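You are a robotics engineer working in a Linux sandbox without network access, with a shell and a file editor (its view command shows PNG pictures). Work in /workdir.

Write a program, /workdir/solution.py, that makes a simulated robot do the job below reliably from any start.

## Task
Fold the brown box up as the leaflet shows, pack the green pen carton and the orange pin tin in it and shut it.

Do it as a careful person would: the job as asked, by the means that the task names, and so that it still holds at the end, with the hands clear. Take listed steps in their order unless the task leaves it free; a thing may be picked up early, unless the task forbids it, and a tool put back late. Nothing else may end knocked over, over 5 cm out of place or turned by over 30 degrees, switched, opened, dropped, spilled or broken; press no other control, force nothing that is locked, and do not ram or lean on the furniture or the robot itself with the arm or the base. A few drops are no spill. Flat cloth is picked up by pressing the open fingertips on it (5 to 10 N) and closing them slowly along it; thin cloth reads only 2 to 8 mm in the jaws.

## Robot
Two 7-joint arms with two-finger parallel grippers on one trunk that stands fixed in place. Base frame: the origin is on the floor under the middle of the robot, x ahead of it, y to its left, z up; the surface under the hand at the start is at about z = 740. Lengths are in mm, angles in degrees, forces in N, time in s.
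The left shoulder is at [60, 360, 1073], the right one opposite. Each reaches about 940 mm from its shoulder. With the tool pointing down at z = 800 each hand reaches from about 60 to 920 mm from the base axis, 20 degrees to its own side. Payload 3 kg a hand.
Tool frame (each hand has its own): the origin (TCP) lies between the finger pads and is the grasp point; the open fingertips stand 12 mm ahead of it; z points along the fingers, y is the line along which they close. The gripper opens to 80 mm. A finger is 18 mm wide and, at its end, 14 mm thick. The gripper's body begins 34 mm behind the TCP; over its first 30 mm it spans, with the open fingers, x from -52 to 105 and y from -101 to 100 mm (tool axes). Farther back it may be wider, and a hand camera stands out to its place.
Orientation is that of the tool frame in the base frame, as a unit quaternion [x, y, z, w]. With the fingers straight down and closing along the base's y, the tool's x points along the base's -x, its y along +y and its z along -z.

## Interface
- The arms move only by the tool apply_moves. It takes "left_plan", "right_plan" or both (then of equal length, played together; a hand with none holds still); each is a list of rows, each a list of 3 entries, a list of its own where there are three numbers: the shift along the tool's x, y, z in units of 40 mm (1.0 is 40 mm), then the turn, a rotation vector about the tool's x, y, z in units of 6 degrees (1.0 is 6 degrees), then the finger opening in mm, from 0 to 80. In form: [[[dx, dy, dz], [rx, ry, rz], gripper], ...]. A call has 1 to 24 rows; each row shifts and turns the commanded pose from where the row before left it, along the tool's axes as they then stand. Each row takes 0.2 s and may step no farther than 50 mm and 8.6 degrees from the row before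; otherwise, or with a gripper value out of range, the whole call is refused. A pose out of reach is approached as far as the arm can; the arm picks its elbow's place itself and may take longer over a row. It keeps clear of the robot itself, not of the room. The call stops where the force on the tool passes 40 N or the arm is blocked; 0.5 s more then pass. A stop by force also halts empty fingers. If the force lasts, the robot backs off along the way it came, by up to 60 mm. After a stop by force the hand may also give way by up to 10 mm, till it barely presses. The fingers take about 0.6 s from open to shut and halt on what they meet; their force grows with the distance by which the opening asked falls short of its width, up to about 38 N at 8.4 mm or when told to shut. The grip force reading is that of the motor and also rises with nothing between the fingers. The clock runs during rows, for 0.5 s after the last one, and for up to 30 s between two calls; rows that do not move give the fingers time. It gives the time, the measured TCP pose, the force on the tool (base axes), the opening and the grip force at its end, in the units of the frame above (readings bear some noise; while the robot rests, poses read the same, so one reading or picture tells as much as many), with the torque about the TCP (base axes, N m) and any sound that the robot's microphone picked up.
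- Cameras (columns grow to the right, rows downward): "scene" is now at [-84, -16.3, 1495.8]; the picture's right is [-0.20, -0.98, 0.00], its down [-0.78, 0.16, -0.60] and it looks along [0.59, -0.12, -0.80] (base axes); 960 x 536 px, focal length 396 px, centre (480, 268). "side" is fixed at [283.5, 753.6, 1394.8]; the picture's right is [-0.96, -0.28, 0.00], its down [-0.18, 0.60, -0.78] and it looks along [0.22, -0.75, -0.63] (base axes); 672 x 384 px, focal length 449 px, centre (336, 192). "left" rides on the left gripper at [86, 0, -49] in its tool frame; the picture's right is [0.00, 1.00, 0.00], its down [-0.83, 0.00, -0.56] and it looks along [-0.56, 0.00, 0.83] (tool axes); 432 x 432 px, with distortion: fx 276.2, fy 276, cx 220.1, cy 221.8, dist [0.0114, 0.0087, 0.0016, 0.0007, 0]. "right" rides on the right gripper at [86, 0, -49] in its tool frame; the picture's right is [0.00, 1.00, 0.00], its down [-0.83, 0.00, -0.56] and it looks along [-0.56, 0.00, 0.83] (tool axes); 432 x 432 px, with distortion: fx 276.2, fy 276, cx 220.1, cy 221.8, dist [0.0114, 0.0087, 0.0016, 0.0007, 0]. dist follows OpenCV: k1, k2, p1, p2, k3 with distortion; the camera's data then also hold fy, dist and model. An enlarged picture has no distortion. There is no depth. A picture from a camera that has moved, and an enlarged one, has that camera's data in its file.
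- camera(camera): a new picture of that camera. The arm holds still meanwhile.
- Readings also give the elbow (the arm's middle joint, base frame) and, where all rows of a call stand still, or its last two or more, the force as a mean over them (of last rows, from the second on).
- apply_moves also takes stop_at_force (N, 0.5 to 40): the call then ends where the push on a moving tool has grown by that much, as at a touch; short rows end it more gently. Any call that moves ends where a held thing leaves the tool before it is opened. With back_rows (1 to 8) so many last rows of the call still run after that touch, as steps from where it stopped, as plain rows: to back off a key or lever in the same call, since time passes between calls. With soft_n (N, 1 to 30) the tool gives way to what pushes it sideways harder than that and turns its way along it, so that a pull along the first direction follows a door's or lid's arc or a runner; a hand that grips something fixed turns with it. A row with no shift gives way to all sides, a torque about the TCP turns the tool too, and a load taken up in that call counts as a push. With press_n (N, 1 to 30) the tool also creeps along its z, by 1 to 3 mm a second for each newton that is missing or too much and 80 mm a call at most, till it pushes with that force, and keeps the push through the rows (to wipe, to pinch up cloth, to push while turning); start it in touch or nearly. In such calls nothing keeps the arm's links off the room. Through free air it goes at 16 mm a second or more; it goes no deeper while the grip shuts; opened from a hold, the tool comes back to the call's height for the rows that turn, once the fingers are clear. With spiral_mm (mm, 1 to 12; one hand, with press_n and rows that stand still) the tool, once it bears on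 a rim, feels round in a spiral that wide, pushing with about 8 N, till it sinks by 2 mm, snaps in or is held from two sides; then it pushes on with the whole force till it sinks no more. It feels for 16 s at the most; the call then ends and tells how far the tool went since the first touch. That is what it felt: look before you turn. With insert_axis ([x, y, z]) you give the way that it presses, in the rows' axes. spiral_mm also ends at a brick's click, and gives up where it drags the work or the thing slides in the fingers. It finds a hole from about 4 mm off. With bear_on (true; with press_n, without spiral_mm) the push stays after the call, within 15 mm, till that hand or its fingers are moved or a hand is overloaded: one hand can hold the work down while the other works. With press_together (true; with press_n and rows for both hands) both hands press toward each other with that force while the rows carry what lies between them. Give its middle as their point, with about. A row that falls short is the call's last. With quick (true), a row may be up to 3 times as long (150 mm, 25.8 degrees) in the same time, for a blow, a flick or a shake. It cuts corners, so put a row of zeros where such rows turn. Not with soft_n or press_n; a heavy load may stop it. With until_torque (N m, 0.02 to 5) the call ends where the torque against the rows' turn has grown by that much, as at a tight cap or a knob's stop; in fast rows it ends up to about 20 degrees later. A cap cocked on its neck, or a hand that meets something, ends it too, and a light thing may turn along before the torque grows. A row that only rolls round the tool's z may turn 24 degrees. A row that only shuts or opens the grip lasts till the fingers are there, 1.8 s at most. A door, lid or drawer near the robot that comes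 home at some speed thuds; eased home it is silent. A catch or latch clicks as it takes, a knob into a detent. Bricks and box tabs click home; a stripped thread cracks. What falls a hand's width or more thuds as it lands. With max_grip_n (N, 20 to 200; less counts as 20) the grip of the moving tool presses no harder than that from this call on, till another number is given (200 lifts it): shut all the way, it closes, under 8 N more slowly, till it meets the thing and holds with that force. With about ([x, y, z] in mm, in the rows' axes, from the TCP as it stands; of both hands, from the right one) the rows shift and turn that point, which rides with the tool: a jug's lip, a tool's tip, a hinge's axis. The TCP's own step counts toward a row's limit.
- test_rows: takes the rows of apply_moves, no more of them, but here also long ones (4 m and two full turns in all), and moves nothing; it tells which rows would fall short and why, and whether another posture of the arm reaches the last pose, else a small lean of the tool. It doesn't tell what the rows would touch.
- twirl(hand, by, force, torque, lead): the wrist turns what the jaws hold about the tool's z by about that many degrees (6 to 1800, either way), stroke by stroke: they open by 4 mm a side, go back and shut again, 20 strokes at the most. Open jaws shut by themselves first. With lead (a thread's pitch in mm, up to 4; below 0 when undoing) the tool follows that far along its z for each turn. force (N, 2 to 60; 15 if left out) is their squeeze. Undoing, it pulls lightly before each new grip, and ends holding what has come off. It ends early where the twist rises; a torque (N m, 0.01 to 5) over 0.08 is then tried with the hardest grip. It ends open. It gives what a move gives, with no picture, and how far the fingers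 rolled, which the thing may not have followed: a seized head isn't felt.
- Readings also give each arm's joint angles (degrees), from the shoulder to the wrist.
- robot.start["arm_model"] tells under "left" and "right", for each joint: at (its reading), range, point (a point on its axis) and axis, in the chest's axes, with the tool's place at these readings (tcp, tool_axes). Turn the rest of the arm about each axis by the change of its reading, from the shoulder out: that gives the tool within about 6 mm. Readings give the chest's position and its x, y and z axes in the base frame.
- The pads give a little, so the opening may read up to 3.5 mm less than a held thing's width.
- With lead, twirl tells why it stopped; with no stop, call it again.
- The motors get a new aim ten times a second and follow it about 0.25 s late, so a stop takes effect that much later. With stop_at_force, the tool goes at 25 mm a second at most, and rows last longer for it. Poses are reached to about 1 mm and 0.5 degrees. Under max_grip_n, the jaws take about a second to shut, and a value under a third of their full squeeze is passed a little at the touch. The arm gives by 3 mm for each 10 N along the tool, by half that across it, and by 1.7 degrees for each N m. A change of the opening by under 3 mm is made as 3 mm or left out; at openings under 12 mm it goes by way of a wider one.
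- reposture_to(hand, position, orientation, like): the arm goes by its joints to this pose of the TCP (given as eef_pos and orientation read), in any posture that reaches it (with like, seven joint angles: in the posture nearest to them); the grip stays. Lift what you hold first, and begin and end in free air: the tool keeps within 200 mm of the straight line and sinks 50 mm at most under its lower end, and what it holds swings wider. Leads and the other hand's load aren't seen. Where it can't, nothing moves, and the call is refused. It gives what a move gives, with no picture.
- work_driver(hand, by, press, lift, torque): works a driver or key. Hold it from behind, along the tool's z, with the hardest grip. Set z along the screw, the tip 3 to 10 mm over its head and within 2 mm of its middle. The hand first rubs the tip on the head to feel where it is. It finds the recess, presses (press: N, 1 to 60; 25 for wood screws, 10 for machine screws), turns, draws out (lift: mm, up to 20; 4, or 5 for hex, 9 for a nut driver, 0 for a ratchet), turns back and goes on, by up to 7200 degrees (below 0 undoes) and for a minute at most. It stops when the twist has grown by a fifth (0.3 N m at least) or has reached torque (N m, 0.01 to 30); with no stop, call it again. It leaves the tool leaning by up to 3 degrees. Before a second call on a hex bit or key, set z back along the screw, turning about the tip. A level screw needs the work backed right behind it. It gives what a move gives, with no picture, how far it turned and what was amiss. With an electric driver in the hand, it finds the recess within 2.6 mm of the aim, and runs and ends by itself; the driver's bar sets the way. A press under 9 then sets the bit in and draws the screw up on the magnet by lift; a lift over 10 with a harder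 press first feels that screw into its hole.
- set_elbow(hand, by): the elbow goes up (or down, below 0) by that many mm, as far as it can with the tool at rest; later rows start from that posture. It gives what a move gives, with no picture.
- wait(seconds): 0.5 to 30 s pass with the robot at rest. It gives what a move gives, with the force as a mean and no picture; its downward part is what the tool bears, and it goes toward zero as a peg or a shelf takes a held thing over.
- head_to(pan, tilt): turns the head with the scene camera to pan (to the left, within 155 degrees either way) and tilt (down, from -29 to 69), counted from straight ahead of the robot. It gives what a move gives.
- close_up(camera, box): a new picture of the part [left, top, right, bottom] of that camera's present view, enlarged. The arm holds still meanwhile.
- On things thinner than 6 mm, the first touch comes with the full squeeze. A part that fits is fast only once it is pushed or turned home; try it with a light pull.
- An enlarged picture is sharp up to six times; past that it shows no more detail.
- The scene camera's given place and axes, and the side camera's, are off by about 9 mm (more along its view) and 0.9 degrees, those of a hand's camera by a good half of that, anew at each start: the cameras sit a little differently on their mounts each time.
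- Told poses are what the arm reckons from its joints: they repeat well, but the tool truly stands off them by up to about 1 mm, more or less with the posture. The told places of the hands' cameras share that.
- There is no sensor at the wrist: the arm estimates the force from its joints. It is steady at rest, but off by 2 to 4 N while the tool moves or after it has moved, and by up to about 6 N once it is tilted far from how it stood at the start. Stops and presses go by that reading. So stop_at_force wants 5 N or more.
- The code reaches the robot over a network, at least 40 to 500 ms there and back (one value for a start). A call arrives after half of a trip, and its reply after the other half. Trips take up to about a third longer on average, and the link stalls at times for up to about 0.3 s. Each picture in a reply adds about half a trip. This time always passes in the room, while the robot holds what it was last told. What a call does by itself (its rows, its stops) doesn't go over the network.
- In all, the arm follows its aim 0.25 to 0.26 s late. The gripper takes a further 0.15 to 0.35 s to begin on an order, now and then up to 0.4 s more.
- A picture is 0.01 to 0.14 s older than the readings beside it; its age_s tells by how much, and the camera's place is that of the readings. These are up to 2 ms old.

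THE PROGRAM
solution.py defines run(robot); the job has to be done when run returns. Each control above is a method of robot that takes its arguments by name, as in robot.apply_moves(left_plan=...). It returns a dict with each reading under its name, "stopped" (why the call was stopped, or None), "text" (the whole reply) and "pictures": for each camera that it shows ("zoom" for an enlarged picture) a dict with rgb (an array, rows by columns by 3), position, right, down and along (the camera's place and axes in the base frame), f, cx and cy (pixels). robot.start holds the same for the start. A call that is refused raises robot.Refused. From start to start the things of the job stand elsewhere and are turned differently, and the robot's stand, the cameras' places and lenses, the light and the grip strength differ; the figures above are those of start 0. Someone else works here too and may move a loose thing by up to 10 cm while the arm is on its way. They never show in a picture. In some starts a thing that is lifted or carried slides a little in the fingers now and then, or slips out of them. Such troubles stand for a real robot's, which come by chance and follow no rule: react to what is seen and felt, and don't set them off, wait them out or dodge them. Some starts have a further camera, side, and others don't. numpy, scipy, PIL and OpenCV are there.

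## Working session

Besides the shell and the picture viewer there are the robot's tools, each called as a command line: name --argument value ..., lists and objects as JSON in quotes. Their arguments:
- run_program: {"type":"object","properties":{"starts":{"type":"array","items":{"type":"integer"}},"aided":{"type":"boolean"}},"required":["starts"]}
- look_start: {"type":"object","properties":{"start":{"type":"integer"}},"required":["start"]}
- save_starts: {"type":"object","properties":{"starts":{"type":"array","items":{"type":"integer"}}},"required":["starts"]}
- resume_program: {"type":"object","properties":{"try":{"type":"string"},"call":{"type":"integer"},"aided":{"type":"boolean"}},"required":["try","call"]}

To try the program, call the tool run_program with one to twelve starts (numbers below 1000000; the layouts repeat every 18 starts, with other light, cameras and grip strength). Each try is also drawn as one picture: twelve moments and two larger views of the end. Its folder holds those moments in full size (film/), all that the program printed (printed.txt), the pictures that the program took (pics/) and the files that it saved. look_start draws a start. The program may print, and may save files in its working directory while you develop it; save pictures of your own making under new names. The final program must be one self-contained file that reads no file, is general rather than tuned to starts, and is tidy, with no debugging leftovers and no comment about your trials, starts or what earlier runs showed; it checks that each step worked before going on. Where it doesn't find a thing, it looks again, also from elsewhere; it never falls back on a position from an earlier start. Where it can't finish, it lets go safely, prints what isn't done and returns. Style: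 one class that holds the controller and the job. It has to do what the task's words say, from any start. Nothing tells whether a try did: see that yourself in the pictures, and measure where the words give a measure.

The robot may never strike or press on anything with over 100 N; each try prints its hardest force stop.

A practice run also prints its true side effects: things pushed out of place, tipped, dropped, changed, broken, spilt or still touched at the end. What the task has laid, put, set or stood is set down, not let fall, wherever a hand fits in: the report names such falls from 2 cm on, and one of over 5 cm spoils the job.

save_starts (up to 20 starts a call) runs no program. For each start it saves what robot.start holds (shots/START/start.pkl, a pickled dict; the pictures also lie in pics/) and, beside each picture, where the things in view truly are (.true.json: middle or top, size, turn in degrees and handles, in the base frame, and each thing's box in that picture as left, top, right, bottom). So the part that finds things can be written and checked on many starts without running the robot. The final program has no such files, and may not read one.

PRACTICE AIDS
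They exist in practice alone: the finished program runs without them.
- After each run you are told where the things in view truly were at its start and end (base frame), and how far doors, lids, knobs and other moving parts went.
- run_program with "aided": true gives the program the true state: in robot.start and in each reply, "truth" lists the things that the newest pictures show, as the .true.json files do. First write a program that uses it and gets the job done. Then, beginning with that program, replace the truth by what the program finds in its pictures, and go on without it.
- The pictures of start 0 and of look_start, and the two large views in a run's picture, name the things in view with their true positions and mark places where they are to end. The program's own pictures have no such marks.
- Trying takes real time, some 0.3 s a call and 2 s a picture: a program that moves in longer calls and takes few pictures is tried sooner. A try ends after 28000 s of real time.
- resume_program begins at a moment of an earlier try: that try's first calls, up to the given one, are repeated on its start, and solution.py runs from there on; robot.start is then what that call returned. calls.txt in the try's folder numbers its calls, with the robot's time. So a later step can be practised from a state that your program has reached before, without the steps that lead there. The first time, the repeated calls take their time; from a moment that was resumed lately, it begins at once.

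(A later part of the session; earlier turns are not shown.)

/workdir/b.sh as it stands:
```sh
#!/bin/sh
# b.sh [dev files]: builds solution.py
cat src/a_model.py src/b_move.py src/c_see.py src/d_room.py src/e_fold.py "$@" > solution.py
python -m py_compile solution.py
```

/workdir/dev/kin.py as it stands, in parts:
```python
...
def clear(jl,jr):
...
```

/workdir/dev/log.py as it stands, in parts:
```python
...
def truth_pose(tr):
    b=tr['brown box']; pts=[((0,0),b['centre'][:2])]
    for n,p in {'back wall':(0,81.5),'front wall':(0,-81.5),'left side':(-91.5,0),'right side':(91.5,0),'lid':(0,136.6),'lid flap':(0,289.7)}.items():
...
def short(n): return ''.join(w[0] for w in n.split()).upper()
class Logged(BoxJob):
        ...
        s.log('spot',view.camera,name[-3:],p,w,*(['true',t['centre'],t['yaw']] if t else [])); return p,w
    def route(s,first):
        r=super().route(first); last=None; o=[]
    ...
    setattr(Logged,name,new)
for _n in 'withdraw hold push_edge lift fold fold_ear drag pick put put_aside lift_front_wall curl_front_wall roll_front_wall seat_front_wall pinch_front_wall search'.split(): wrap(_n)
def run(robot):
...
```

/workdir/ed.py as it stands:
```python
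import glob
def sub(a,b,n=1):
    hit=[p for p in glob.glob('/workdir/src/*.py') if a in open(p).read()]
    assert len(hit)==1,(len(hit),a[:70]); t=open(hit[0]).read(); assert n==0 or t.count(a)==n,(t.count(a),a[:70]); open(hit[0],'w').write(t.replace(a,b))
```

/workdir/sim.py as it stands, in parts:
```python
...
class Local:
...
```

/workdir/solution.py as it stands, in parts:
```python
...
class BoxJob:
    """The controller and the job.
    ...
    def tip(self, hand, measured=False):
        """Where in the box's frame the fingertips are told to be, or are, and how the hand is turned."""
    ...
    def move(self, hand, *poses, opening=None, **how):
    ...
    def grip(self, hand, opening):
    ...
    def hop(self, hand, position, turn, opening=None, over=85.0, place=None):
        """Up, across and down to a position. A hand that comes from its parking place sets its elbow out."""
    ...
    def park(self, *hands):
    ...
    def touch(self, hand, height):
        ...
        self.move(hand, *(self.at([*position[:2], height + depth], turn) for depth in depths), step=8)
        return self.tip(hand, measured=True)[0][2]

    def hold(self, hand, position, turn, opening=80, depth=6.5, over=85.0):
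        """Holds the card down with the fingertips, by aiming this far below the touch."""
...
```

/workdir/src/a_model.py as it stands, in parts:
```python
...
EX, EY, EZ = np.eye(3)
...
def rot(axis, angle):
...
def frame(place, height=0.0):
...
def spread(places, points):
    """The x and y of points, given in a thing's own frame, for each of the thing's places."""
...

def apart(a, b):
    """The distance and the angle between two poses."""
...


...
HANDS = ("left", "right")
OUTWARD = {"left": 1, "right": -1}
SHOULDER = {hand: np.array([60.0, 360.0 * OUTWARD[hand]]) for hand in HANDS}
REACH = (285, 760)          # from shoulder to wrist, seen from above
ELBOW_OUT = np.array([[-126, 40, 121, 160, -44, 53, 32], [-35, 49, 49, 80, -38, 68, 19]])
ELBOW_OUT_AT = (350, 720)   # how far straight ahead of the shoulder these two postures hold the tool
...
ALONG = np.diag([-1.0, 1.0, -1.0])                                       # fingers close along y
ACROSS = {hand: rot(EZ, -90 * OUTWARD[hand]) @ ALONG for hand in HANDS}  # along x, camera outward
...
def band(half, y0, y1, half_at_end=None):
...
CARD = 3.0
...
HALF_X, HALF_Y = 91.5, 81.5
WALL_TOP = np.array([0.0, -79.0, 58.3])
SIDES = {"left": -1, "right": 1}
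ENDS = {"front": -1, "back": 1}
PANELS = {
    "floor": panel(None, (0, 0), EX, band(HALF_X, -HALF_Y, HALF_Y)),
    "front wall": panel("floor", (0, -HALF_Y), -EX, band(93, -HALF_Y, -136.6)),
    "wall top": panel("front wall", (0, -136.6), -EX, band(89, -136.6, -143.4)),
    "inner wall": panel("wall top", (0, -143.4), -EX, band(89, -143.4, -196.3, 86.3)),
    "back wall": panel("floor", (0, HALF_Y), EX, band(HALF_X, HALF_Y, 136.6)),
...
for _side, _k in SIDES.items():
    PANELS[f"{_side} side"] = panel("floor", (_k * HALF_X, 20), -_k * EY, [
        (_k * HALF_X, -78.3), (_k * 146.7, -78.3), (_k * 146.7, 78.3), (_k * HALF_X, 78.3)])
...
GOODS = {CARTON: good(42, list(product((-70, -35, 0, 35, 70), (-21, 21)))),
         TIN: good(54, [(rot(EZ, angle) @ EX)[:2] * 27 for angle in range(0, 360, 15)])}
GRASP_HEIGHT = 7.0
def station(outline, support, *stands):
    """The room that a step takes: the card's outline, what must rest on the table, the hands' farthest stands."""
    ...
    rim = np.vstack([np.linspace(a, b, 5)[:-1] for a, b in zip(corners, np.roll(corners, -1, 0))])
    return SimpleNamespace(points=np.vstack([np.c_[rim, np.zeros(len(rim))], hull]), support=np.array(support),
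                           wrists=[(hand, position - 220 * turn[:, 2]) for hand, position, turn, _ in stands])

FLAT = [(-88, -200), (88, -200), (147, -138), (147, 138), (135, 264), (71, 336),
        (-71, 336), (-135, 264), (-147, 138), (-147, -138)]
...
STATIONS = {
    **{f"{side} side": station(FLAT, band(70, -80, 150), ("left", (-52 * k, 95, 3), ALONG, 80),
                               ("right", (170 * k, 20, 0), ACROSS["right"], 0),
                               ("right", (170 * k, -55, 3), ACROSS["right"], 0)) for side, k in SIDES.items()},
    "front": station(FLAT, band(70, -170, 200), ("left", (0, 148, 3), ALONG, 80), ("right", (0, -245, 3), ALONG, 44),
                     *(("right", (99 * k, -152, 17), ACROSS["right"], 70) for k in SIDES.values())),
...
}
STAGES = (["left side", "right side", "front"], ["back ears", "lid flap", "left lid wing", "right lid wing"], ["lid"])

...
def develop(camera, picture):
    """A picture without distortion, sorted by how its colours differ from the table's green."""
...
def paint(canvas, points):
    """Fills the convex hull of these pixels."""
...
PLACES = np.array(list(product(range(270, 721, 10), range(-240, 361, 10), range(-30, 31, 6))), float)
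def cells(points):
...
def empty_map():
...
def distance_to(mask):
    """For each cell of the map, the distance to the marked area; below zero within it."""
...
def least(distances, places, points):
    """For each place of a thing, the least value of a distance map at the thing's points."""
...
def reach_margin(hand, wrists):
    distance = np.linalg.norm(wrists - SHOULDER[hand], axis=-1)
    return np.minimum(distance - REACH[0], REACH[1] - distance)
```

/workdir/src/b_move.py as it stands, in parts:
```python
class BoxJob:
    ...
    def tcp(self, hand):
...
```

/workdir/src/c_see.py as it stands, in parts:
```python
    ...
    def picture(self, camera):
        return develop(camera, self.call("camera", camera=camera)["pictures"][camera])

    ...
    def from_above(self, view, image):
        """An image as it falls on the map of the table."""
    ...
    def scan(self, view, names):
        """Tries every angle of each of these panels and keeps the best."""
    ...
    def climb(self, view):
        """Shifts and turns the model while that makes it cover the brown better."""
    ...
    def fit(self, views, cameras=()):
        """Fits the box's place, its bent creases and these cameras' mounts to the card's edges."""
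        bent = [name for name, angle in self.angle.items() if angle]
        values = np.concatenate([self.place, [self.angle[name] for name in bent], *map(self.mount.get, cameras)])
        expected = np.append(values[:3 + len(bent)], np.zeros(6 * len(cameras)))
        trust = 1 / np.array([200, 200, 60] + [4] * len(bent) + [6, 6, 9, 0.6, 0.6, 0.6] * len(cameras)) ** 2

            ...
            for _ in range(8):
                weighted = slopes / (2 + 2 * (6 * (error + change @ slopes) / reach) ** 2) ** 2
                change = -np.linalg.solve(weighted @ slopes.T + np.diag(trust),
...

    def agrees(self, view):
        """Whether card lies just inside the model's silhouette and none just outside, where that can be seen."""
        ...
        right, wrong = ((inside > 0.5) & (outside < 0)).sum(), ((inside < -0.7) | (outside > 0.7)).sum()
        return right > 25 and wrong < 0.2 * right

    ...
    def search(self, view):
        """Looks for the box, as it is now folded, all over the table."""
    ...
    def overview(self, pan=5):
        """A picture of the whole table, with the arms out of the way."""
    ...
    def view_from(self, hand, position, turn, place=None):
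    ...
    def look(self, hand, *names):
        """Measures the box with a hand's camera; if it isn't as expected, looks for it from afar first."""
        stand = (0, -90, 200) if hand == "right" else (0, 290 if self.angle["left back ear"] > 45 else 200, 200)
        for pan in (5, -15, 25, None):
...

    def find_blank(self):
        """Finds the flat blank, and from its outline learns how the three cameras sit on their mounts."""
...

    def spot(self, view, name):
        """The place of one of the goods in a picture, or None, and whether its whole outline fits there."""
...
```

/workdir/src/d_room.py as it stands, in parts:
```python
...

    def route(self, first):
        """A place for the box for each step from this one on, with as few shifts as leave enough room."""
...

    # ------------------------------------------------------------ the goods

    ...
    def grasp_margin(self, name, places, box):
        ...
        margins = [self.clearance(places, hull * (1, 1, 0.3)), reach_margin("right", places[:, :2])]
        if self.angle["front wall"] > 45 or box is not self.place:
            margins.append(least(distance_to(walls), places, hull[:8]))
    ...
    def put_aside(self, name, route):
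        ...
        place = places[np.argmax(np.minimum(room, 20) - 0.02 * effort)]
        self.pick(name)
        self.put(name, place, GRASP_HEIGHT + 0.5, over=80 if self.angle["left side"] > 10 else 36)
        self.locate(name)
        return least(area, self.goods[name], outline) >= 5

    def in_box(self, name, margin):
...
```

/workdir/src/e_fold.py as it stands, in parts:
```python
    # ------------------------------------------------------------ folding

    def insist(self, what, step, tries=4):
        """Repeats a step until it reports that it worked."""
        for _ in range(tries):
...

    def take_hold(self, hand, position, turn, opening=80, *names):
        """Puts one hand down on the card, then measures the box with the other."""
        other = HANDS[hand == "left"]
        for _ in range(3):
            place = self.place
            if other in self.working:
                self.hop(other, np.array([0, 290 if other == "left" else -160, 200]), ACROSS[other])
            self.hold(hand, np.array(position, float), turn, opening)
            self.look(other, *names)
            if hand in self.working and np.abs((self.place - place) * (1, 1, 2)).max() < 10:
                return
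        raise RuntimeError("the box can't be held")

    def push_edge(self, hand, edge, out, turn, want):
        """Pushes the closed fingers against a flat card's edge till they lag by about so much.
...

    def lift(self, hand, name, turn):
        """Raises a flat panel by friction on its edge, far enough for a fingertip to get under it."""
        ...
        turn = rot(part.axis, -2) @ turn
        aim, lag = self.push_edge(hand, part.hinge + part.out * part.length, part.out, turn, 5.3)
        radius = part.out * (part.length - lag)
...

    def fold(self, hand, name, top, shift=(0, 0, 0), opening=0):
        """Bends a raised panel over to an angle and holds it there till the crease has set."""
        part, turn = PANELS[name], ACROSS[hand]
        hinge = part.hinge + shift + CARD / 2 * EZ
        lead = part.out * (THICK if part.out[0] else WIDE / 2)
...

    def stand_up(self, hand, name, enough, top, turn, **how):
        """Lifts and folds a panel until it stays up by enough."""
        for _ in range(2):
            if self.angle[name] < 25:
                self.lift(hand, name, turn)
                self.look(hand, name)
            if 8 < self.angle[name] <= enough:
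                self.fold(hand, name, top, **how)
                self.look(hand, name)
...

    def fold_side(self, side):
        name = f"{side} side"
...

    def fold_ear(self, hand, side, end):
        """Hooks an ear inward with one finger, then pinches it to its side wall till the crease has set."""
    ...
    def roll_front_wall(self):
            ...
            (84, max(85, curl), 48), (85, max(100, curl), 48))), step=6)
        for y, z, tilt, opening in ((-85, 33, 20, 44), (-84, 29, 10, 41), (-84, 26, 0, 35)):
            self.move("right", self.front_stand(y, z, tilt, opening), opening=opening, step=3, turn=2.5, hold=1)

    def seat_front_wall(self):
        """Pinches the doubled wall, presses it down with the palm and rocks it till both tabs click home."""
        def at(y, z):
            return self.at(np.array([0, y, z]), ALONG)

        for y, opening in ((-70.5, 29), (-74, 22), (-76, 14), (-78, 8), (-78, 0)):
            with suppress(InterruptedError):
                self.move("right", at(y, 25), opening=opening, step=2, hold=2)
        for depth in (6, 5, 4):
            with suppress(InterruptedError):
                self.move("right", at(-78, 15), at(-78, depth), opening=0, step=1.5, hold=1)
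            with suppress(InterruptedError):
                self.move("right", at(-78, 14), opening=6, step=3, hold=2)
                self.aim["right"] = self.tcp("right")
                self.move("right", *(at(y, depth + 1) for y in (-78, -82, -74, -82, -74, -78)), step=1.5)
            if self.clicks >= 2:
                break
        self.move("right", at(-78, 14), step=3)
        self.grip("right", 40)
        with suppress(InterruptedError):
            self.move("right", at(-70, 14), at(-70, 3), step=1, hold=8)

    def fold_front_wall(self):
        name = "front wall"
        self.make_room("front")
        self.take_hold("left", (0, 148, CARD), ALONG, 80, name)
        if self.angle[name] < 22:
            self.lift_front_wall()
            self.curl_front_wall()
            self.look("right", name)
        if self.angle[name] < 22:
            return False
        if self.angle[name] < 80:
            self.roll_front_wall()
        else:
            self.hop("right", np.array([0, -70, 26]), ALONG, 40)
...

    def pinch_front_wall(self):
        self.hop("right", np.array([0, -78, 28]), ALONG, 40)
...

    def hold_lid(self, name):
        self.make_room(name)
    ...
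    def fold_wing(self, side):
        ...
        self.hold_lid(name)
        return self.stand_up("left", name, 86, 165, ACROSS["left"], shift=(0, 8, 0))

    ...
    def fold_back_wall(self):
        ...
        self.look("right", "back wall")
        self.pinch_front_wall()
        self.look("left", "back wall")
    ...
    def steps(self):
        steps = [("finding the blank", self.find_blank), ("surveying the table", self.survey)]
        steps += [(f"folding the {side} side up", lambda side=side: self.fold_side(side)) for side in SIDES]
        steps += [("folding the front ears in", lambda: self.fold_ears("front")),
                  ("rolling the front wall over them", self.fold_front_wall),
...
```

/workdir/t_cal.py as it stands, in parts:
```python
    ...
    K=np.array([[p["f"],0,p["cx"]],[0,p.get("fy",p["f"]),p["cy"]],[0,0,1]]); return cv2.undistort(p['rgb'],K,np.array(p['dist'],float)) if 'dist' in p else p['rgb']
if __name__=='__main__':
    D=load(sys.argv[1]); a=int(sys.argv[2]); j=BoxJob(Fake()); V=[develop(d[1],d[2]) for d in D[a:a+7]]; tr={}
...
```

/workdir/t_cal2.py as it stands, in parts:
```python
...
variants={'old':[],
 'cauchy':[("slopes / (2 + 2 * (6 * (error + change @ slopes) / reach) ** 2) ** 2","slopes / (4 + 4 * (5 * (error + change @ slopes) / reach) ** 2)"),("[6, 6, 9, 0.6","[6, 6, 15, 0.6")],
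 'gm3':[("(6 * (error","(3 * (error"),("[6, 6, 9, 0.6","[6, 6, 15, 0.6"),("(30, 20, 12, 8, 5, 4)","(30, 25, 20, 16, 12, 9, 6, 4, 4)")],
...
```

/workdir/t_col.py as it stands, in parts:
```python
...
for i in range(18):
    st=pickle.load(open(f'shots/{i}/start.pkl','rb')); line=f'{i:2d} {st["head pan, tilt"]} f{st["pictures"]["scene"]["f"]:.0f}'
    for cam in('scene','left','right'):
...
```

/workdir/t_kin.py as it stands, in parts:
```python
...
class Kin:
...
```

```bash
cd /workdir; cp -r src /tmp/src_055; cat > /tmp/e.py <<'E'
from ed import sub
import re
def cut(path,a,b,new):
    t=open(path).read(); i=t.index(a); k=t.index(b,i); open(path,'w').write(t[:i]+new+t[k:])
# model
sub('''OUTWARD = {"left": 1, "right": -1}
''','''OTHER = {"left": "right", "right": "left"}
OUTWARD = {"left": 1, "right": -1}
''')
sub('''REACH = (285, 760)          # from shoulder to wrist, seen from above
''','''REACH = (320, 765)          # from shoulder to wrist, seen from above
SHOULDER_ROOM = 245         # from a wrist to the other arm's shoulder
''')
sub('''    return np.minimum(distance - REACH[0], REACH[1] - distance)
''','''    across = np.linalg.norm(wrists - SHOULDER[OTHER[hand]], axis=-1)
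    return np.min([distance - REACH[0], REACH[1] - distance, across - SHOULDER_ROOM], 0)
''')
sub('(_k * HALF_X, 20), -_k * EY','(_k * HALF_X, 0), -_k * EY')
cut('src/a_model.py','    **{f"{side} side": station','    "front": station','''    **{(side, hand): station(FLAT, band(70, -110, 150), (OTHER[hand], (-52 * k, -95 * m, 3), ALONG, 80),
                             *((hand, (170 * k, y * m, 0), ACROSS[hand], 0) for y in (-20, 55)))
       for side, k in SIDES.items() for hand, m in OUTWARD.items()},
''')
cut('src/a_model.py','STAGES = ','\n\n\n# ------','''ORDER = ["front", "back ears", "lid flap", "left lid wing", "right lid wing", "lid"]''')
# seeing
sub('''bent = [name for name, angle in self.angle.items() if angle]''','''bent = [name for name, angle in self.angle.items() if angle or self.angle.get(PANELS[name].parent, 0) > 45]''')
sub("[6, 6, 9, 0.6","[6, 6, 15, 0.6")
sub("slopes / (2 + 2 * (6 * (error + change @ slopes) / reach) ** 2) ** 2","slopes / (4 + 4 * (5 * (error + change @ slopes) / reach) ** 2) ** (1 if cameras else 1.5)")
sub('''    def agrees(self, view):''','''    def agrees(self, view, tolerance=0.2):''')
sub("wrong < 0.2 * right","wrong < tolerance * right")
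sub('''        for _ in range(2):
            self.scan(view, names)
            self.climb(view)
            self.fit([view])
        return self.agrees(view)
''','''        expected = self.place
        for _ in range(2):
            self.scan(view, names)
            self.climb(view)
            self.fit([view])
        return self.agrees(view, 0.4 if shifted(self.place, expected) < 8 else 0.2)
''')
sub('''def apart(a, b):''','''def shifted(a, b):
    """How far a place is from another, with a degree counting as 2 mm."""
    return np.linalg.norm((np.asarray(a) - b) * (1, 1, 2), axis=-1)


def apart(a, b):''')
sub('stand = (0, -90, 200) if hand','stand = (0, -115, 200) if hand')
cut('src/c_see.py','    def find_blank','    def spot','''    def calibrate(self, hand, overview):
        """Learns from the flat blank's outline how a hand's camera and the head's sit on their mounts."""
        side = OUTWARD[hand]
        views = [self.view_from(hand, (x, 68 + side * y, height), rot(EZ, -side * yaw) @ ALONG)
                 for x, y, height, yaw in ((0, 185, 260, 90), (30, 95, 160, 90), (-50, 60, 200, 0))]
        self.park(hand)
        self.climb(views[0])
        self.fit([overview, *views], ["scene", hand])
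        return all(map(self.agrees, [overview, *views]))

    def find_blank(self):
        for pan in (5, -15, 25):
            self.mount = {camera: np.zeros(6) for camera in self.mount}
            view = self.overview(pan)
            if self.search(view) and all(self.calibrate(hand, view) for hand in HANDS):
                return True
        return False

''')
# room
cut('src/d_room.py','    def route(self','    # ------------------------------------------------------------ the goods','''    def standing_sides(self):
        return [side for side in SIDES if self.angle[f"{side} side"] > 78]

    def route(self, names):
        """A place for the box for these steps and all later ones, with as few shifts as leave enough room."""
        names = [*names, *ORDER[ORDER.index(names[-1]) + 1:]]
        margins = [self.margin(name, PLACES) for name in names]
        place, route = self.place, {}
        for i, name in enumerate(names):
            for end in range(len(names), i, -1):
                shared = np.min(margins[i:end], 0)
                if shared[abs(PLACES[:, 2]) < 15].max() > 22:
                    break
            movable = i > 0 or self.standing_sides()
            if movable and self.margin(name, place) < min(15, shared.max() - 6):
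                effort = 0.03 * shifted(PLACES, place) + 0.4 * abs(PLACES[:, 2])
                place = PLACES[np.argmax(np.minimum(shared, 30) - effort)]
            route[name] = place
        return route

    def swept(self, route):
        """The distance map of the area that the card and the fingertips cover along a route."""
        area, previous = empty_map(), self.place
        for name, place in route.items():
            room = STATIONS[name]
            paint(area, cells(spread(place, room.points[room.points[:, 2] < 25])))
            paint(area, cells(spread([previous, place], room.outline).reshape(-1, 2)))
            previous = place
        return distance_to(area)

    def make_room(self, *names):
        """Puts goods that are in the way aside, and shifts the box to where the first of these steps can be done."""
        for _ in range(3):
            route = self.route(names)
            for item in GOODS:
                if item in self.goods and least(self.swept(route), self.goods[item], GOODS[item].outline) < 5:
                    self.insist(f"putting the {item} aside", lambda: self.put_aside(item, route))
            if np.array_equal(route[names[0]], self.place):
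                break
            self.drag(route[names[0]])
        if self.margin(names[0], self.place) < -25:
            raise RuntimeError("there is no room to work")

    def pinch(self, hand, position, turn, thickness):
        self.hop(hand, position, turn, 40)
        self.grip(hand, 0)
        if not thickness - 2.5 < self.now[f"{hand}_opening"] < thickness + 5:
            raise InterruptedError("the wall isn't in the fingers")

    def drag(self, goal):
        """Slides the box by its front wall or, while that still lies flat, by a side wall."""
        grips = [("right", *FRONT_GRIP)] if self.clicks >= 2 else [
            (hand, np.array([SIDES[side] * HALF_X, 0, 30]), ACROSS[hand], CARD)
            for side, hand in product(self.standing_sides(), HANDS)]
        hand, position, turn, thickness = max(
            grips, key=lambda grip: reach_margin(grip[0], spread([self.place, goal], [grip[1]])).min())
        self.park(OTHER[hand])
        self.look(hand)
        self.pinch(hand, position, turn, thickness)
        self.move(hand, self.at(position + EZ, turn), self.at(position + EZ, turn, goal), self.at(position, turn, goal),
                  step=10, turn=2, hold=2)
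        self.place = goal
        self.grip(hand, 40)
        self.look(hand)

''')
sub('''support=np.array(support),
''','''outline=corners,
                           support=np.array(support),
''')
sub('''WALL_TOP = np.array([0.0, -79.0, 58.3])
''','''WALL_TOP = np.array([0.0, -79.0, 58.3])
FRONT_GRIP = (np.array([0.0, -78.0, 28.0]), ALONG, 3 * CARD)
''')
cut('src/e_fold.py','    def pinch_front_wall','    def hold_lid','')
sub('self.pinch_front_wall()','self.pinch("right", *FRONT_GRIP)')
sub('if self.angle["front wall"] > 45 or box is not self.place:','if self.standing_sides() or box is not self.place:')
sub('over=80 if self.angle["left side"] > 10 else 36','over=80 if self.standing_sides() else 36')
# folding
cut('src/e_fold.py','    def take_hold','    def push_edge','''    def take_hold(self, hand, position, turn, opening=80, *names):
        """Puts one hand down on the card, then measures the box with the other."""
        place, other = self.place, OTHER[hand]
        if other in self.working:
            self.hop(other, np.array([0, 290 if other == "left" else -160, 200]), ACROSS[other])
        self.hold(hand, np.array(position, float), turn, opening)
        self.look(other, *names)
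        if hand not in self.working or shifted(self.place, place) > 10:
            raise InterruptedError("the box has moved")

''')
sub('def lift(self, hand, name, turn):','def lift(self, hand, name, turn, shift):')
sub('part.hinge + part.out * part.length, part.out, turn, 5.3)','part.hinge + shift * EY + part.out * part.length, part.out, turn, 5.3)')
sub('def fold(self, hand, name, top, shift=(0, 0, 0), opening=0):','def fold(self, hand, name, top, shift, opening):')
sub('hinge = part.hinge + shift + CARD / 2 * EZ','hinge = part.hinge + shift * EY + CARD / 2 * EZ')
sub('''turn, **how):
        """Lifts and folds a panel until it stays up by enough."""''','''turn, shifts=(0, 0), opening=0):
        """Lifts and folds a panel until it stays up by enough; the shifts say where along y the fingers go."""''')
sub('self.lift(hand, name, turn)','self.lift(hand, name, turn, shifts[0])')
sub('self.fold(hand, name, top, **how)','self.fold(hand, name, top, shifts[1], opening)')
sub('shift=(0, 8, 0))','(0, 8))')
cut('src/e_fold.py','    def fold_side','    def fold_ear','''    def fold_side(self):
        """Folds one more side up: the first where the blank lies, by the hand that has the most room there."""
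        flat = [side for side in SIDES if side not in self.standing_sides()]
        if not flat:
            return True
        side, hand = max(product(flat, HANDS if len(flat) > 1 else ["right"]),
                         key=lambda choice: min(self.margin(choice, self.place), 30) + 12 * (choice[1] == "right"))
        self.make_room((side, hand), *((other, "right") for other in flat if other != side), "front")
        name, m = f"{side} side", OUTWARD[hand]
        self.take_hold(OTHER[hand], (-52 * SIDES[side], -95 * m, CARD), ALONG, 80, name)
        return self.stand_up(hand, name, 78, 152, ACROSS[hand], (-20 * m, 55 * m))

''')
sub('''        steps += [(f"folding the {side} side up", lambda side=side: self.fold_side(side)) for side in SIDES]
''','''        steps += [("folding one side up", self.fold_side), ("folding the other side up", self.fold_side)]
''')
sub('''        return self.tip(hand, measured=True)[0][2]
''','''        level = self.tip(hand, measured=True)[0][2]
        if level > height + 5:
            raise InterruptedError("the fingers can't get down")
        return level
''')
sub('tries=4','tries=5')
E
PYTHONPATH=. python /tmp/e.py; sed -i "s/ pinch_front_wall search/ pinch search/; s/def route(s,first)/def route(s,first)/; s/^def short(n): .*/def short(n): return ''.join(w[0] for w in (n.split() if isinstance(n,str) else [n[0],'side',n[1]])).upper()/" dev/log.py; ./b.sh dev/log.py
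cat > t_plan.py <<'E'
import pickle,sys,time,json,numpy as np,cv2
exec(open('solution.py').read())
np.set_printoptions(precision=0,suppress=True,linewidth=200)
class Fake:
    def __init__(s,i): s.start=pickle.load(open(f'shots/{i}/start.pkl','rb'))
def setup(i):
    j=BoxJob(Fake(i)); v=develop('scene',j.robot.start['pictures']['scene']); tr={t['name']:t for t in json.load(open(f'shots/{i}/pics/000_scene.true.json'))['things']}
    ok=j.search(v); tp=np.array([*tr['brown box']['centre'][:2],tr['brown box']['yaw']]); err=j.place-tp
    v.pose=frame(tp)@np.linalg.inv(frame(j.place))@v.pose; j.place=tp
    j.overview=lambda *a:v; j.survey(); return j,v,tr,ok,err
def first(j):
    M={c:j.margin(c,j.place) for c in product(SIDES,HANDS)}; c=max(M,key=lambda c:min(M[c],30)+12*(c[1]=='right')); return c,M
if __name__=='__main__':
  ims=[]; rng=np.random.default_rng(0)
  for i in range(18):
    j,v,tr,ok,err=setup(i); t=time.time(); c,M=first(j); R=j.route([c,*((o,'right') for o in SIDES if o!=c[0]),'front']); dt=time.time()-t; area=j.swept(R)
    print(i,j.place,[round(m) for m in M.values()],end=' | '); last=j.place
    for n,p in R.items():
        if p is not last: print(p,end=' ')
        print(short(n),'%.0f'%j.margin(n,p),end=' '); last=p
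    im=np.dstack([j.from_above(v,j.robot.start['pictures']['scene']['rgb'][...,c]) for c in(2,1,0)]).astype('u1'); im[j.clear<0]=im[j.clear<0]//2+np.array([0,0,120],'u1'); im[abs(j.support)<4]=(255,255,0); im[abs(area)<4]=(255,0,255)
    for n in GOODS:
        if n not in j.goods: print('NO',n,end=''); continue
        print('|',end=' ')
        if least(area,j.goods[n],GOODS[n].outline)<5:
            j.pick=lambda n:0; j.locate=lambda n:j.goods[n]
            def put(n,p,*a,**k): j.goods[n]=p
            j.put=put; g=j.goods[n]; j.put_aside(n,R); p=j.goods[n]
            print(p,'%.0f %.0f %.0f'%(least(area,p,GOODS[n].outline),least(j.support,p,GOODS[n].outline),j.grasp_margin(n,p[None],R['lid'])[0]),end='')
        cv2.polylines(im,[cv2.convexHull(cells(spread(j.goods[n],GOODS[n].outline)).astype('i4'))],True,(0,255,255),1)
    P=j.place+np.array([rot(EZ,a)@EX*100 for a in range(0,360,45)]); P=P[j.clearance(P,np.c_[FLAT,np.zeros(10)])>0]
    print(' moved',np.max([j.margin(c,P) for c in M],0).min().round())
    for n,p in R.items(): cv2.polylines(im,[cells(spread(p,band(91,-81,81))).astype('i4')],True,(255,255,255) if n not in ORDER[1:] else (0,0,0),1)
    im=np.ascontiguousarray(im.transpose(1,0,2)[::-1,::-1]); cv2.putText(im,str(i),(3,20),0,.7,(0,255,255),2); ims.append(im)
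  cv2.imwrite('m0.png',np.vstack([np.hstack(ims[i:i+4]) for i in range(0,16,4)]+[np.hstack(ims[16:]+[ims[0]*0]*2)])); print(dt)
E
python t_plan.py
```

```text
0 [574.  65. -14.] [14, 14, -67, -63] | LSR 14 [470.  40.   0.] RSR 35 F 78 BE 33 LF 74 [510. -70.   0.] LLW 31 RLW 30 L 123 | [ 684. -192.   15.] 36 48 21| [ 792. -228.   90.] 137 23 15 moved 11.0
1 [479.  23.   1.] [40, 40, 40, 40] | LSR 40 RSR 40 F 37 BE 32 LF 37 [500. -90.   0.] LLW 34 RLW 32 L 49 | |  moved -63.0
2 [463. 215. -18.] [-60, -5, -57, -39] | LSR -5 [430.  30. -12.] RSR 24 F 33 BE 25 LF 40 [530. -60.   6.] LLW 29 [390.   0.   0.] RLW 31 L 33 | [684. -96.  75.] 22 16 13| [ 768. -132.   45.] 108 26 10 moved -22.0
3 [418. 165.   2.] [-83, 16, 85, -1] | RSL 85 LSR 16 F 36 [520. -40.   0.] BE 24 LF 24 LLW 24 RLW 23 L 27 | [732. -48.  30.] 30 48 24| [312. -96. -30.] 23 26 38 moved -18.0
4 [413.  92. -17.] [-55, 35, -38, -31] | LSR 35 [340. -10.   0.] RSR 36 [430.   0.   0.] F 22 BE 22 LF 50 [ 360. -200.    0.] LLW 34 RLW 37 [ 410. -200.    0.] L 37 | [ 612. -264.   30.] 35 42 32| [ 708. -300.  105.] 163 35 25 moved -25.0
5 [493. 136.   8.] [2, 85, 0, -41] | LSR 85 [470.  40.   0.] RSR 32 F 78 BE 33 LF 74 [ 480. -110.    0.] LLW 31 RLW 28 L 38 | [ 780. -180.    0.] 99 32 21|  moved -18.0
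6 [535. 147.  23.] [53, 57, 8, -95] | LSR 57 [480.  60.   0.] RSR 29 F 30 BE 33 LF 52 [570. -10.  12.] LLW 31 RLW 32 L 34 | [756. -72.  30.] 16 18 12| [732.   0. -15.] 7 116 3 moved -9.0
7 [574. 239.   0.] [7, 42, -53, -158] | LSR 42 [530. -10.  -6.] RSR 34 F 47 BE 49 LF 64 LLW 38 [500. -10.   0.] RLW 35 L 46 | [ 756. -120.   60.] 35 42 29| [ 792. -180.  -30.] 90 26 8 moved -32.0
8 [538. 124. -23.] [31, 31, -65, -61] | LSR 31 [ 500. -130.    0.] RSR 25 F 23 BE 27 LF 61 LLW 60 [490. -20.   0.] RLW 32 L 36 | [ 792. -144.  105.] 67 34 2|  moved -41.0
9 [372. 118.   0.] [-85, 19, 79, -21] | LSR 19 [440.   0.   0.] RSR 35 F 30 BE 30 LF 60 [ 440. -150.    0.] LLW 33 RLW 35 L 58 | [ 648. -204.   30.] 37 33 38| [672. -84.   0.] 24 179 17 moved -17.0
10 [418. 260. -17.] [-118, -41, 35, -25] | RSL 35 [490.  80.   0.] LSR 81 F 47 BE 35 LF 30 [550. -10.   0.] LLW 30 [450. -20.   0.] RLW 31 L 32 | [720. -36.  75.] 37 31 30| [768. -96. -30.] 95 17 8 moved -48.0
11 [427. 126.   6.] [-45, 39, -52, -58] | LSR 39 [370. -80.   0.] RSR 32 [450. -30.   6.] F 31 BE 25 LF 35 [ 440. -130.   18.] LLW 31 RLW 30 [ 440. -130.    0.] L 52 | [ 672. -156.   90.] 38 55 37| [ 756. -132.  -30.] 117 122 25 moved -28.0
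12 [441. 186. -11.] [-79, 5, -51, -50] | LSR 5 [430.  20.  -6.] RSR 31 F 30 BE 17 LF 60 [ 500. -100.   12.] LLW 32 [390.  30.   0.] RLW 33 L 38 | [ 672. -120.   75.] 31 37 20| [756. -96. -30.] 122 107 21 moved -26.0
13 [410. 121. -18.] [-75, 12, 40, 36] | RSR 36 [530. -40.   0.] LSR 29 F 29 BE 25 LF 29 LLW 29 [440. -80.   0.] RLW 32 L 63 | [ 732. -144.   90.] 33 31 32| [732. -24.  60.] 27 194 14 moved -58.0
14 [580.  28. -13.] [64, 64, -36, -36] | LSR 64 [500. -80.   0.] RSR 32 F 31 BE 54 LF 64 LLW 28 RLW 64 L 49 | [ 780. -144.   90.] 49 67 13|  moved 14.0
15 [449.   3. -20.] [30, 76, 71, 76] | LSR 76 RSR 76 [530. -40.   0.] F 63 BE 105 LF 96 LLW 32 RLW 55 L 139 | [ 732. -180.   60.] 18 27 16| [732. -24.   0.] 27 227 12 moved -27.0
16 [478. 103.  -8.] [-7, 78, 27, 18] | LSR 78 RSR 18 F 70 BE 33 [ 490. -100.    0.] LF 69 LLW 32 RLW 33 L 72 | [ 744. -192.    0.] 83 41 23|  moved -25.0
17 [448. 276. -13.] [-93, -17, -4, -67] | RSL -4 [490.  80.   0.] LSR 31 F 31 BE 31 LF 30 [580.   0.  18.] LLW 29 RLW 28 L 30 | [756. -60.  30.] 21 21 2| [312. -96. -30.] 7 9 45 moved -36.0
0.7396237850189209
```

View /workdir/m0.png

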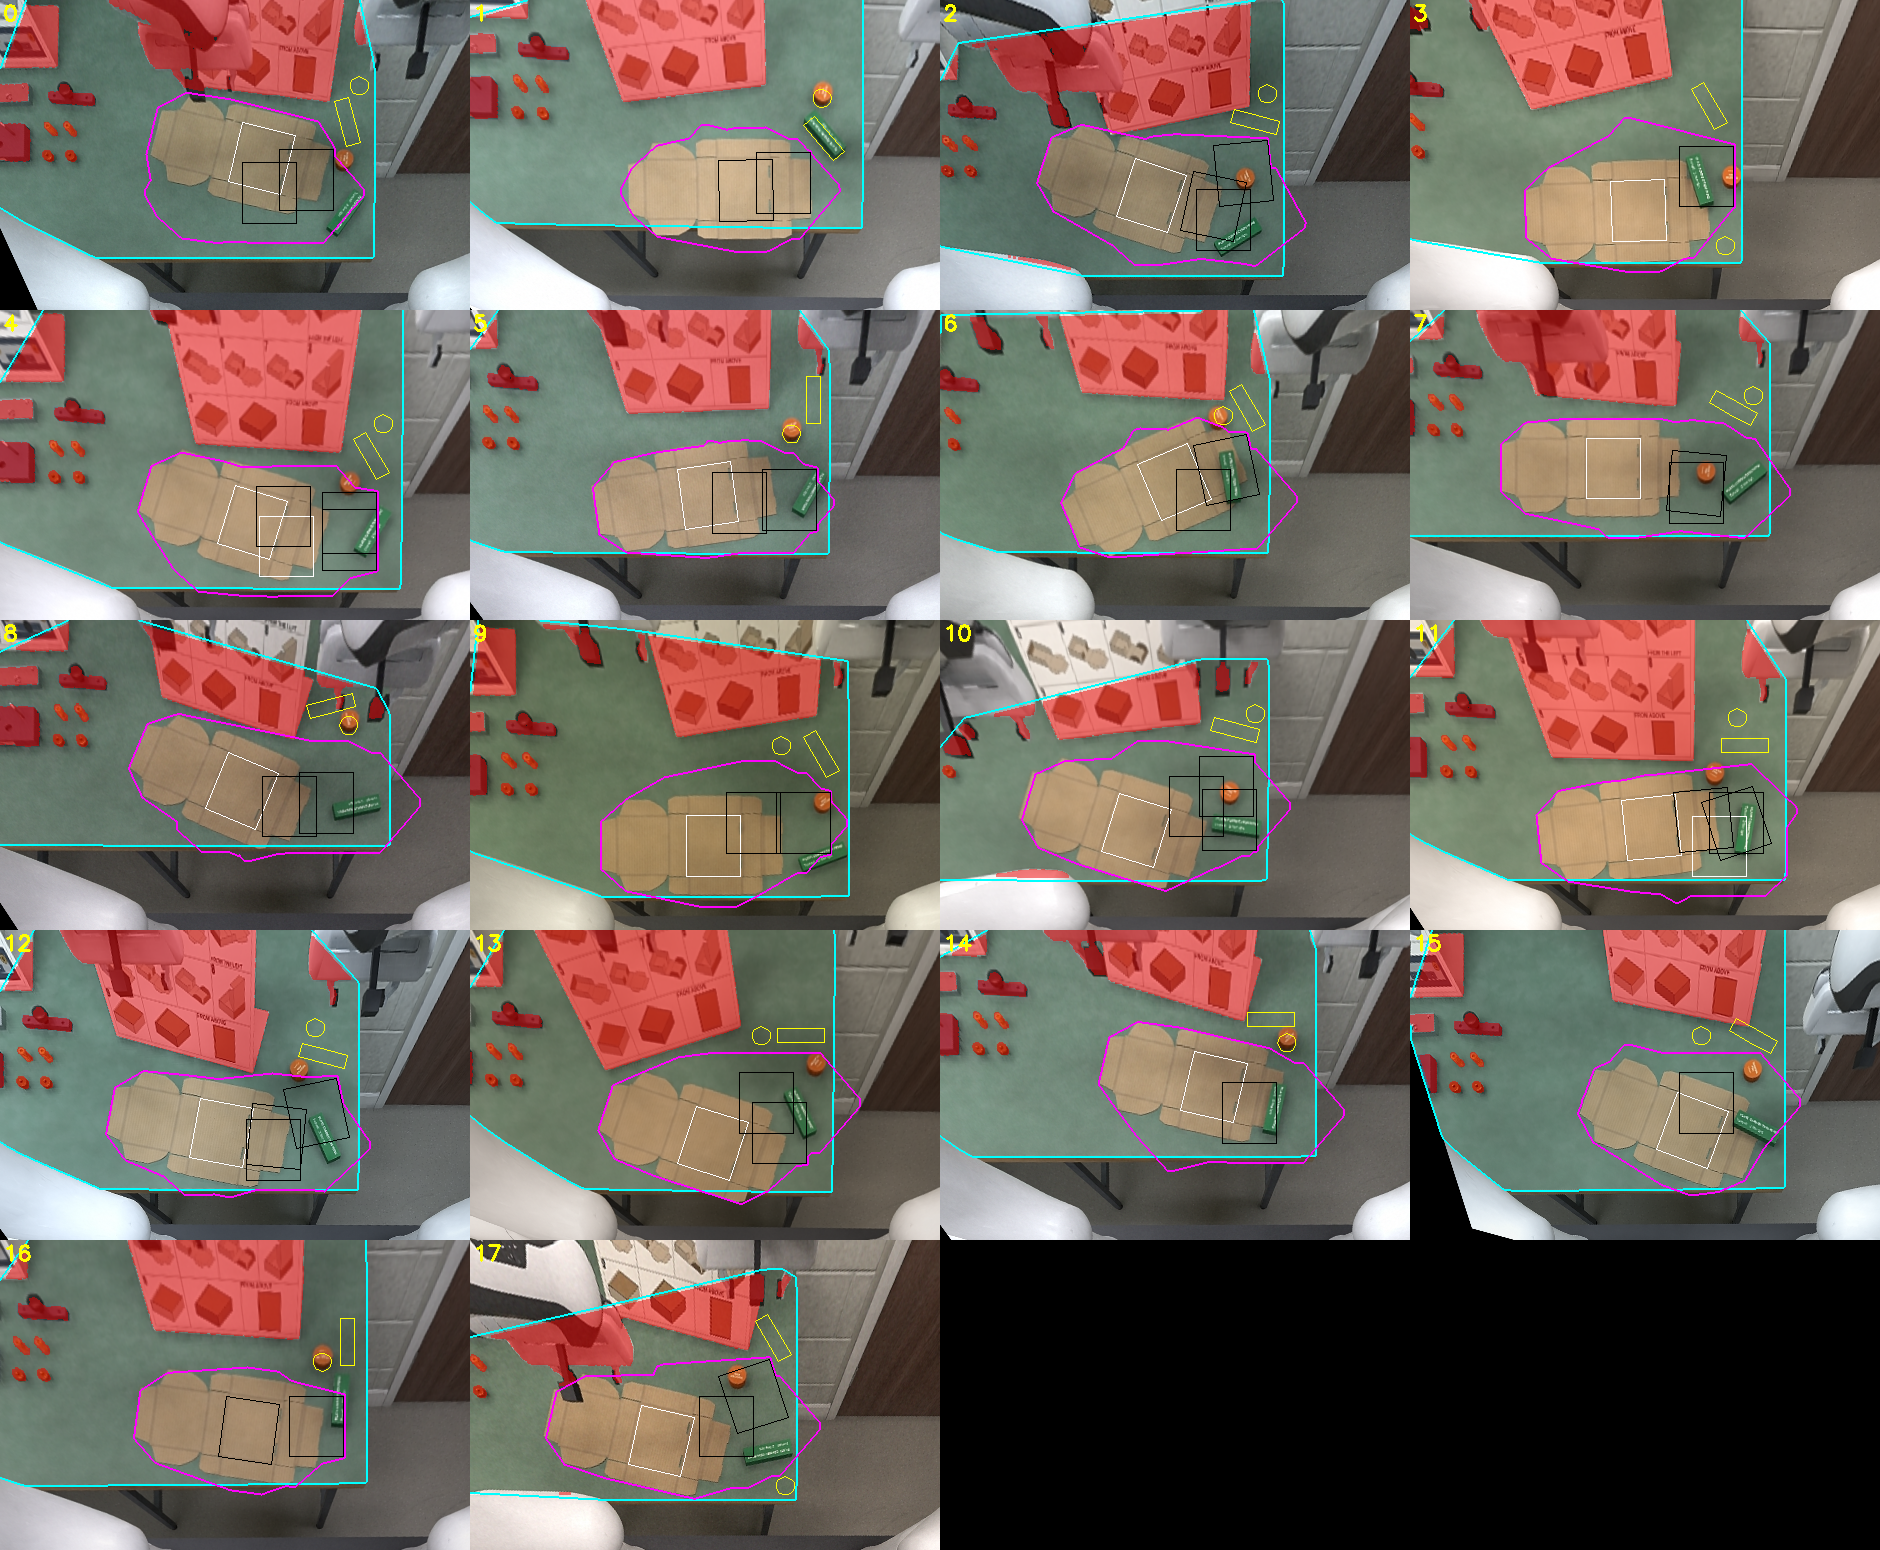

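```bash
cd /workdir; cat > /tmp/e.py <<'E'
from ed import sub
def cut(path,a,b,new):
    t=open(path).read(); i=t.index(a); k=t.index(b,i); open(path,'w').write(t[:i]+new+t[k:])
sub('''        self.pick(name)
        self.put(name, place, GRASP_HEIGHT + 0.5, over=80 if self.standing_sides() else 36)
        self.locate(name)
        return least(area, self.goods[name], outline) >= 5
''','''        if np.linalg.norm(place[:2] - self.goods[name][:2]) > 15:
            self.pick(name)
            self.put(name, place, GRASP_HEIGHT + 0.5, over=80 if self.standing_sides() else 36)
        return np.linalg.norm(place[:2] - self.locate(name)[:2]) < 20
''')
cut('src/e_fold.py','''        for y, z, tilt, opening in ((-85, 33''','    def fold_front_wall','''        for y, z, tilt, opening in ((-85, 33, 20, 44), (-84, 29, 10, 41), (-84, 26, 0, 35)):
            if self.jams(self.front_stand(y, z, tilt, opening), opening=opening, step=3, turn=2.5, hold=1):
                raise InterruptedError("the inner wall has caught on the ears")

    def jams(self, *poses, **how):
        """Tells whether force stops a move of the right hand. After any stop the left hand presses down anew."""
        hold = self.aim["left"]
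        try:
            self.move("right", *poses, **how)
        except InterruptedError as stop:
            self.move("left", hold, step=2)
            return "force" in str(stop)
        return False

    def seat_front_wall(self):
        """Pinches the doubled wall, presses it down with the palm and rocks it till both tabs click home."""
        def at(y, z):
            return self.at(np.array([0, y, z]), ALONG)

        for y, z, opening in ((-70.5, 25, 29), (-74, 25, 22), (-76, 22, 14), (-78, 20, 0)):
            self.jams(at(y, z), opening=opening, step=2, hold=2)
        for _ in range(5):
            if self.now["right_opening"] < 12.5:
                break
            self.jams(at(-77, 18), opening=self.now["right_opening"] + 6, step=2, hold=2)
            self.jams(at(-80, 21), opening=0, step=1, hold=2)
        for depth in (7, 6, 5):
            self.jams(at(-78, 15), at(-78, depth), opening=0, step=1.5, hold=1)
            self.jams(at(-78, 14), opening=6, step=3, hold=2)
            self.aim["right"] = self.tcp("right")
            self.jams(*(at(y, depth) for y in (-78, -82, -74, -82, -74, -78)), step=1.5)
            if self.clicks >= 2:
                break
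        self.jams(at(-78, 14), step=3)
        self.grip("right", 40)
        self.jams(at(-70, 14), at(-70, 3), step=1, hold=8)

''')
E
PYTHONPATH=. python /tmp/e.py; ./b.sh; cat > t_seat.py <<'E'
from t_loc import *
def trial(side=85,ear=91,pre=(45,43,4),err=(0,0,0),quiet=True,**k):
    r=sim.Local(500,80,0,angles={**{f'{x} side':side for x in SIDES},**{f'{x} front ear':ear for x in SIDES},**dict(zip(('front wall','wall top','inner wall'),pre))},kin=False,**k); j=L(r); j.working={'left','right'}; j.quiet=True; j.sync()
    j.hold('left',np.array([0,148,CARD]),ALONG); j.sync(); j.quiet=quiet; j.place=j.place+err; o=[]; stops=[0]; old=r.apply_moves; ops=[]
    def am(**k):
        x=old(**k); stops[0]+=bool(x['stopped']); ops.append(round(x['right_opening'])); return x
    r.apply_moves=am
    def note(): a=j.ang(); o.append([round(a[n]) for n in('front wall','wall top','inner wall','left front ear','left side')])
    try:
        for f in (j.roll_front_wall,j.seat_front_wall): ops.clear(); f(); note()
    except InterruptedError: o.append('stop')
    print(side,ear,pre,err,k,*o,'clicks',j.clicks,'stops',stops,ops[3:-3],flush=True); return r
def go(k): trial(**k)
if __name__=='__main__':
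    from multiprocessing import Pool
    Pool(2).map(go,[dict(pre=p,**k) for p in((45,43,4),(22,10,56)) for k in({},dict(mu=.9),dict(err=(0,2,0)),dict(err=(0,-2,0)))],1)
E
time python t_seat.py
```

```text
85 91 (45, 43, 4) (0, 0, 0) {'mu': 0.9} [89, 93, 46, 90, 90] [90, 90, 90, 90, 90] clicks 2 stops [0] [16, 22, 9, 8, 9, 9, 9, 9]
85 91 (45, 43, 4) (0, 0, 0) {} [89, 95, 44, 90, 90] [90, 90, 90, 90, 90] clicks 2 stops [0] [9, 9, 9, 9, 9, 9]
85 91 (45, 43, 4) (0, 2, 0) {} [90, 92, 44, 92, 90] [90, 90, 90, 90, 90] clicks 2 stops [0] [9, 9, 9, 9, 9, 9]
85 91 (45, 43, 4) (0, -2, 0) {} [89, 95, 46, 90, 90] [90, 90, 90, 90, 90] clicks 2 stops [0] [9, 9, 9, 9, 9, 9]
85 91 (22, 10, 56) (0, 0, 0) {'mu': 0.9} [88, 41, 100, 90, 85] [90, 90, 90, 90, 90] clicks 2 stops [0] [8, 8, 9, 9, 9, 9]
85 91 (22, 10, 56) (0, 0, 0) {} [88, 41, 100, 90, 85] [90, 90, 90, 90, 90] clicks 2 stops [0] [8, 8, 9, 9, 9, 9]
85 91 (22, 10, 56) (0, 2, 0) {} [90, 39, 101, 92, 85] [90, 90, 90, 90, 90] clicks 2 stops [0] [8, 8, 9, 9, 9, 9]
85 91 (22, 10, 56) (0, -2, 0) {} [88, 43, 100, 90, 86] [90, 90, 90, 90, 90] clicks 2 stops [0] [8, 8, 9, 9, 9, 9]
real	0m50.223s
user	1m38.336s
sys	0m0.134s
```

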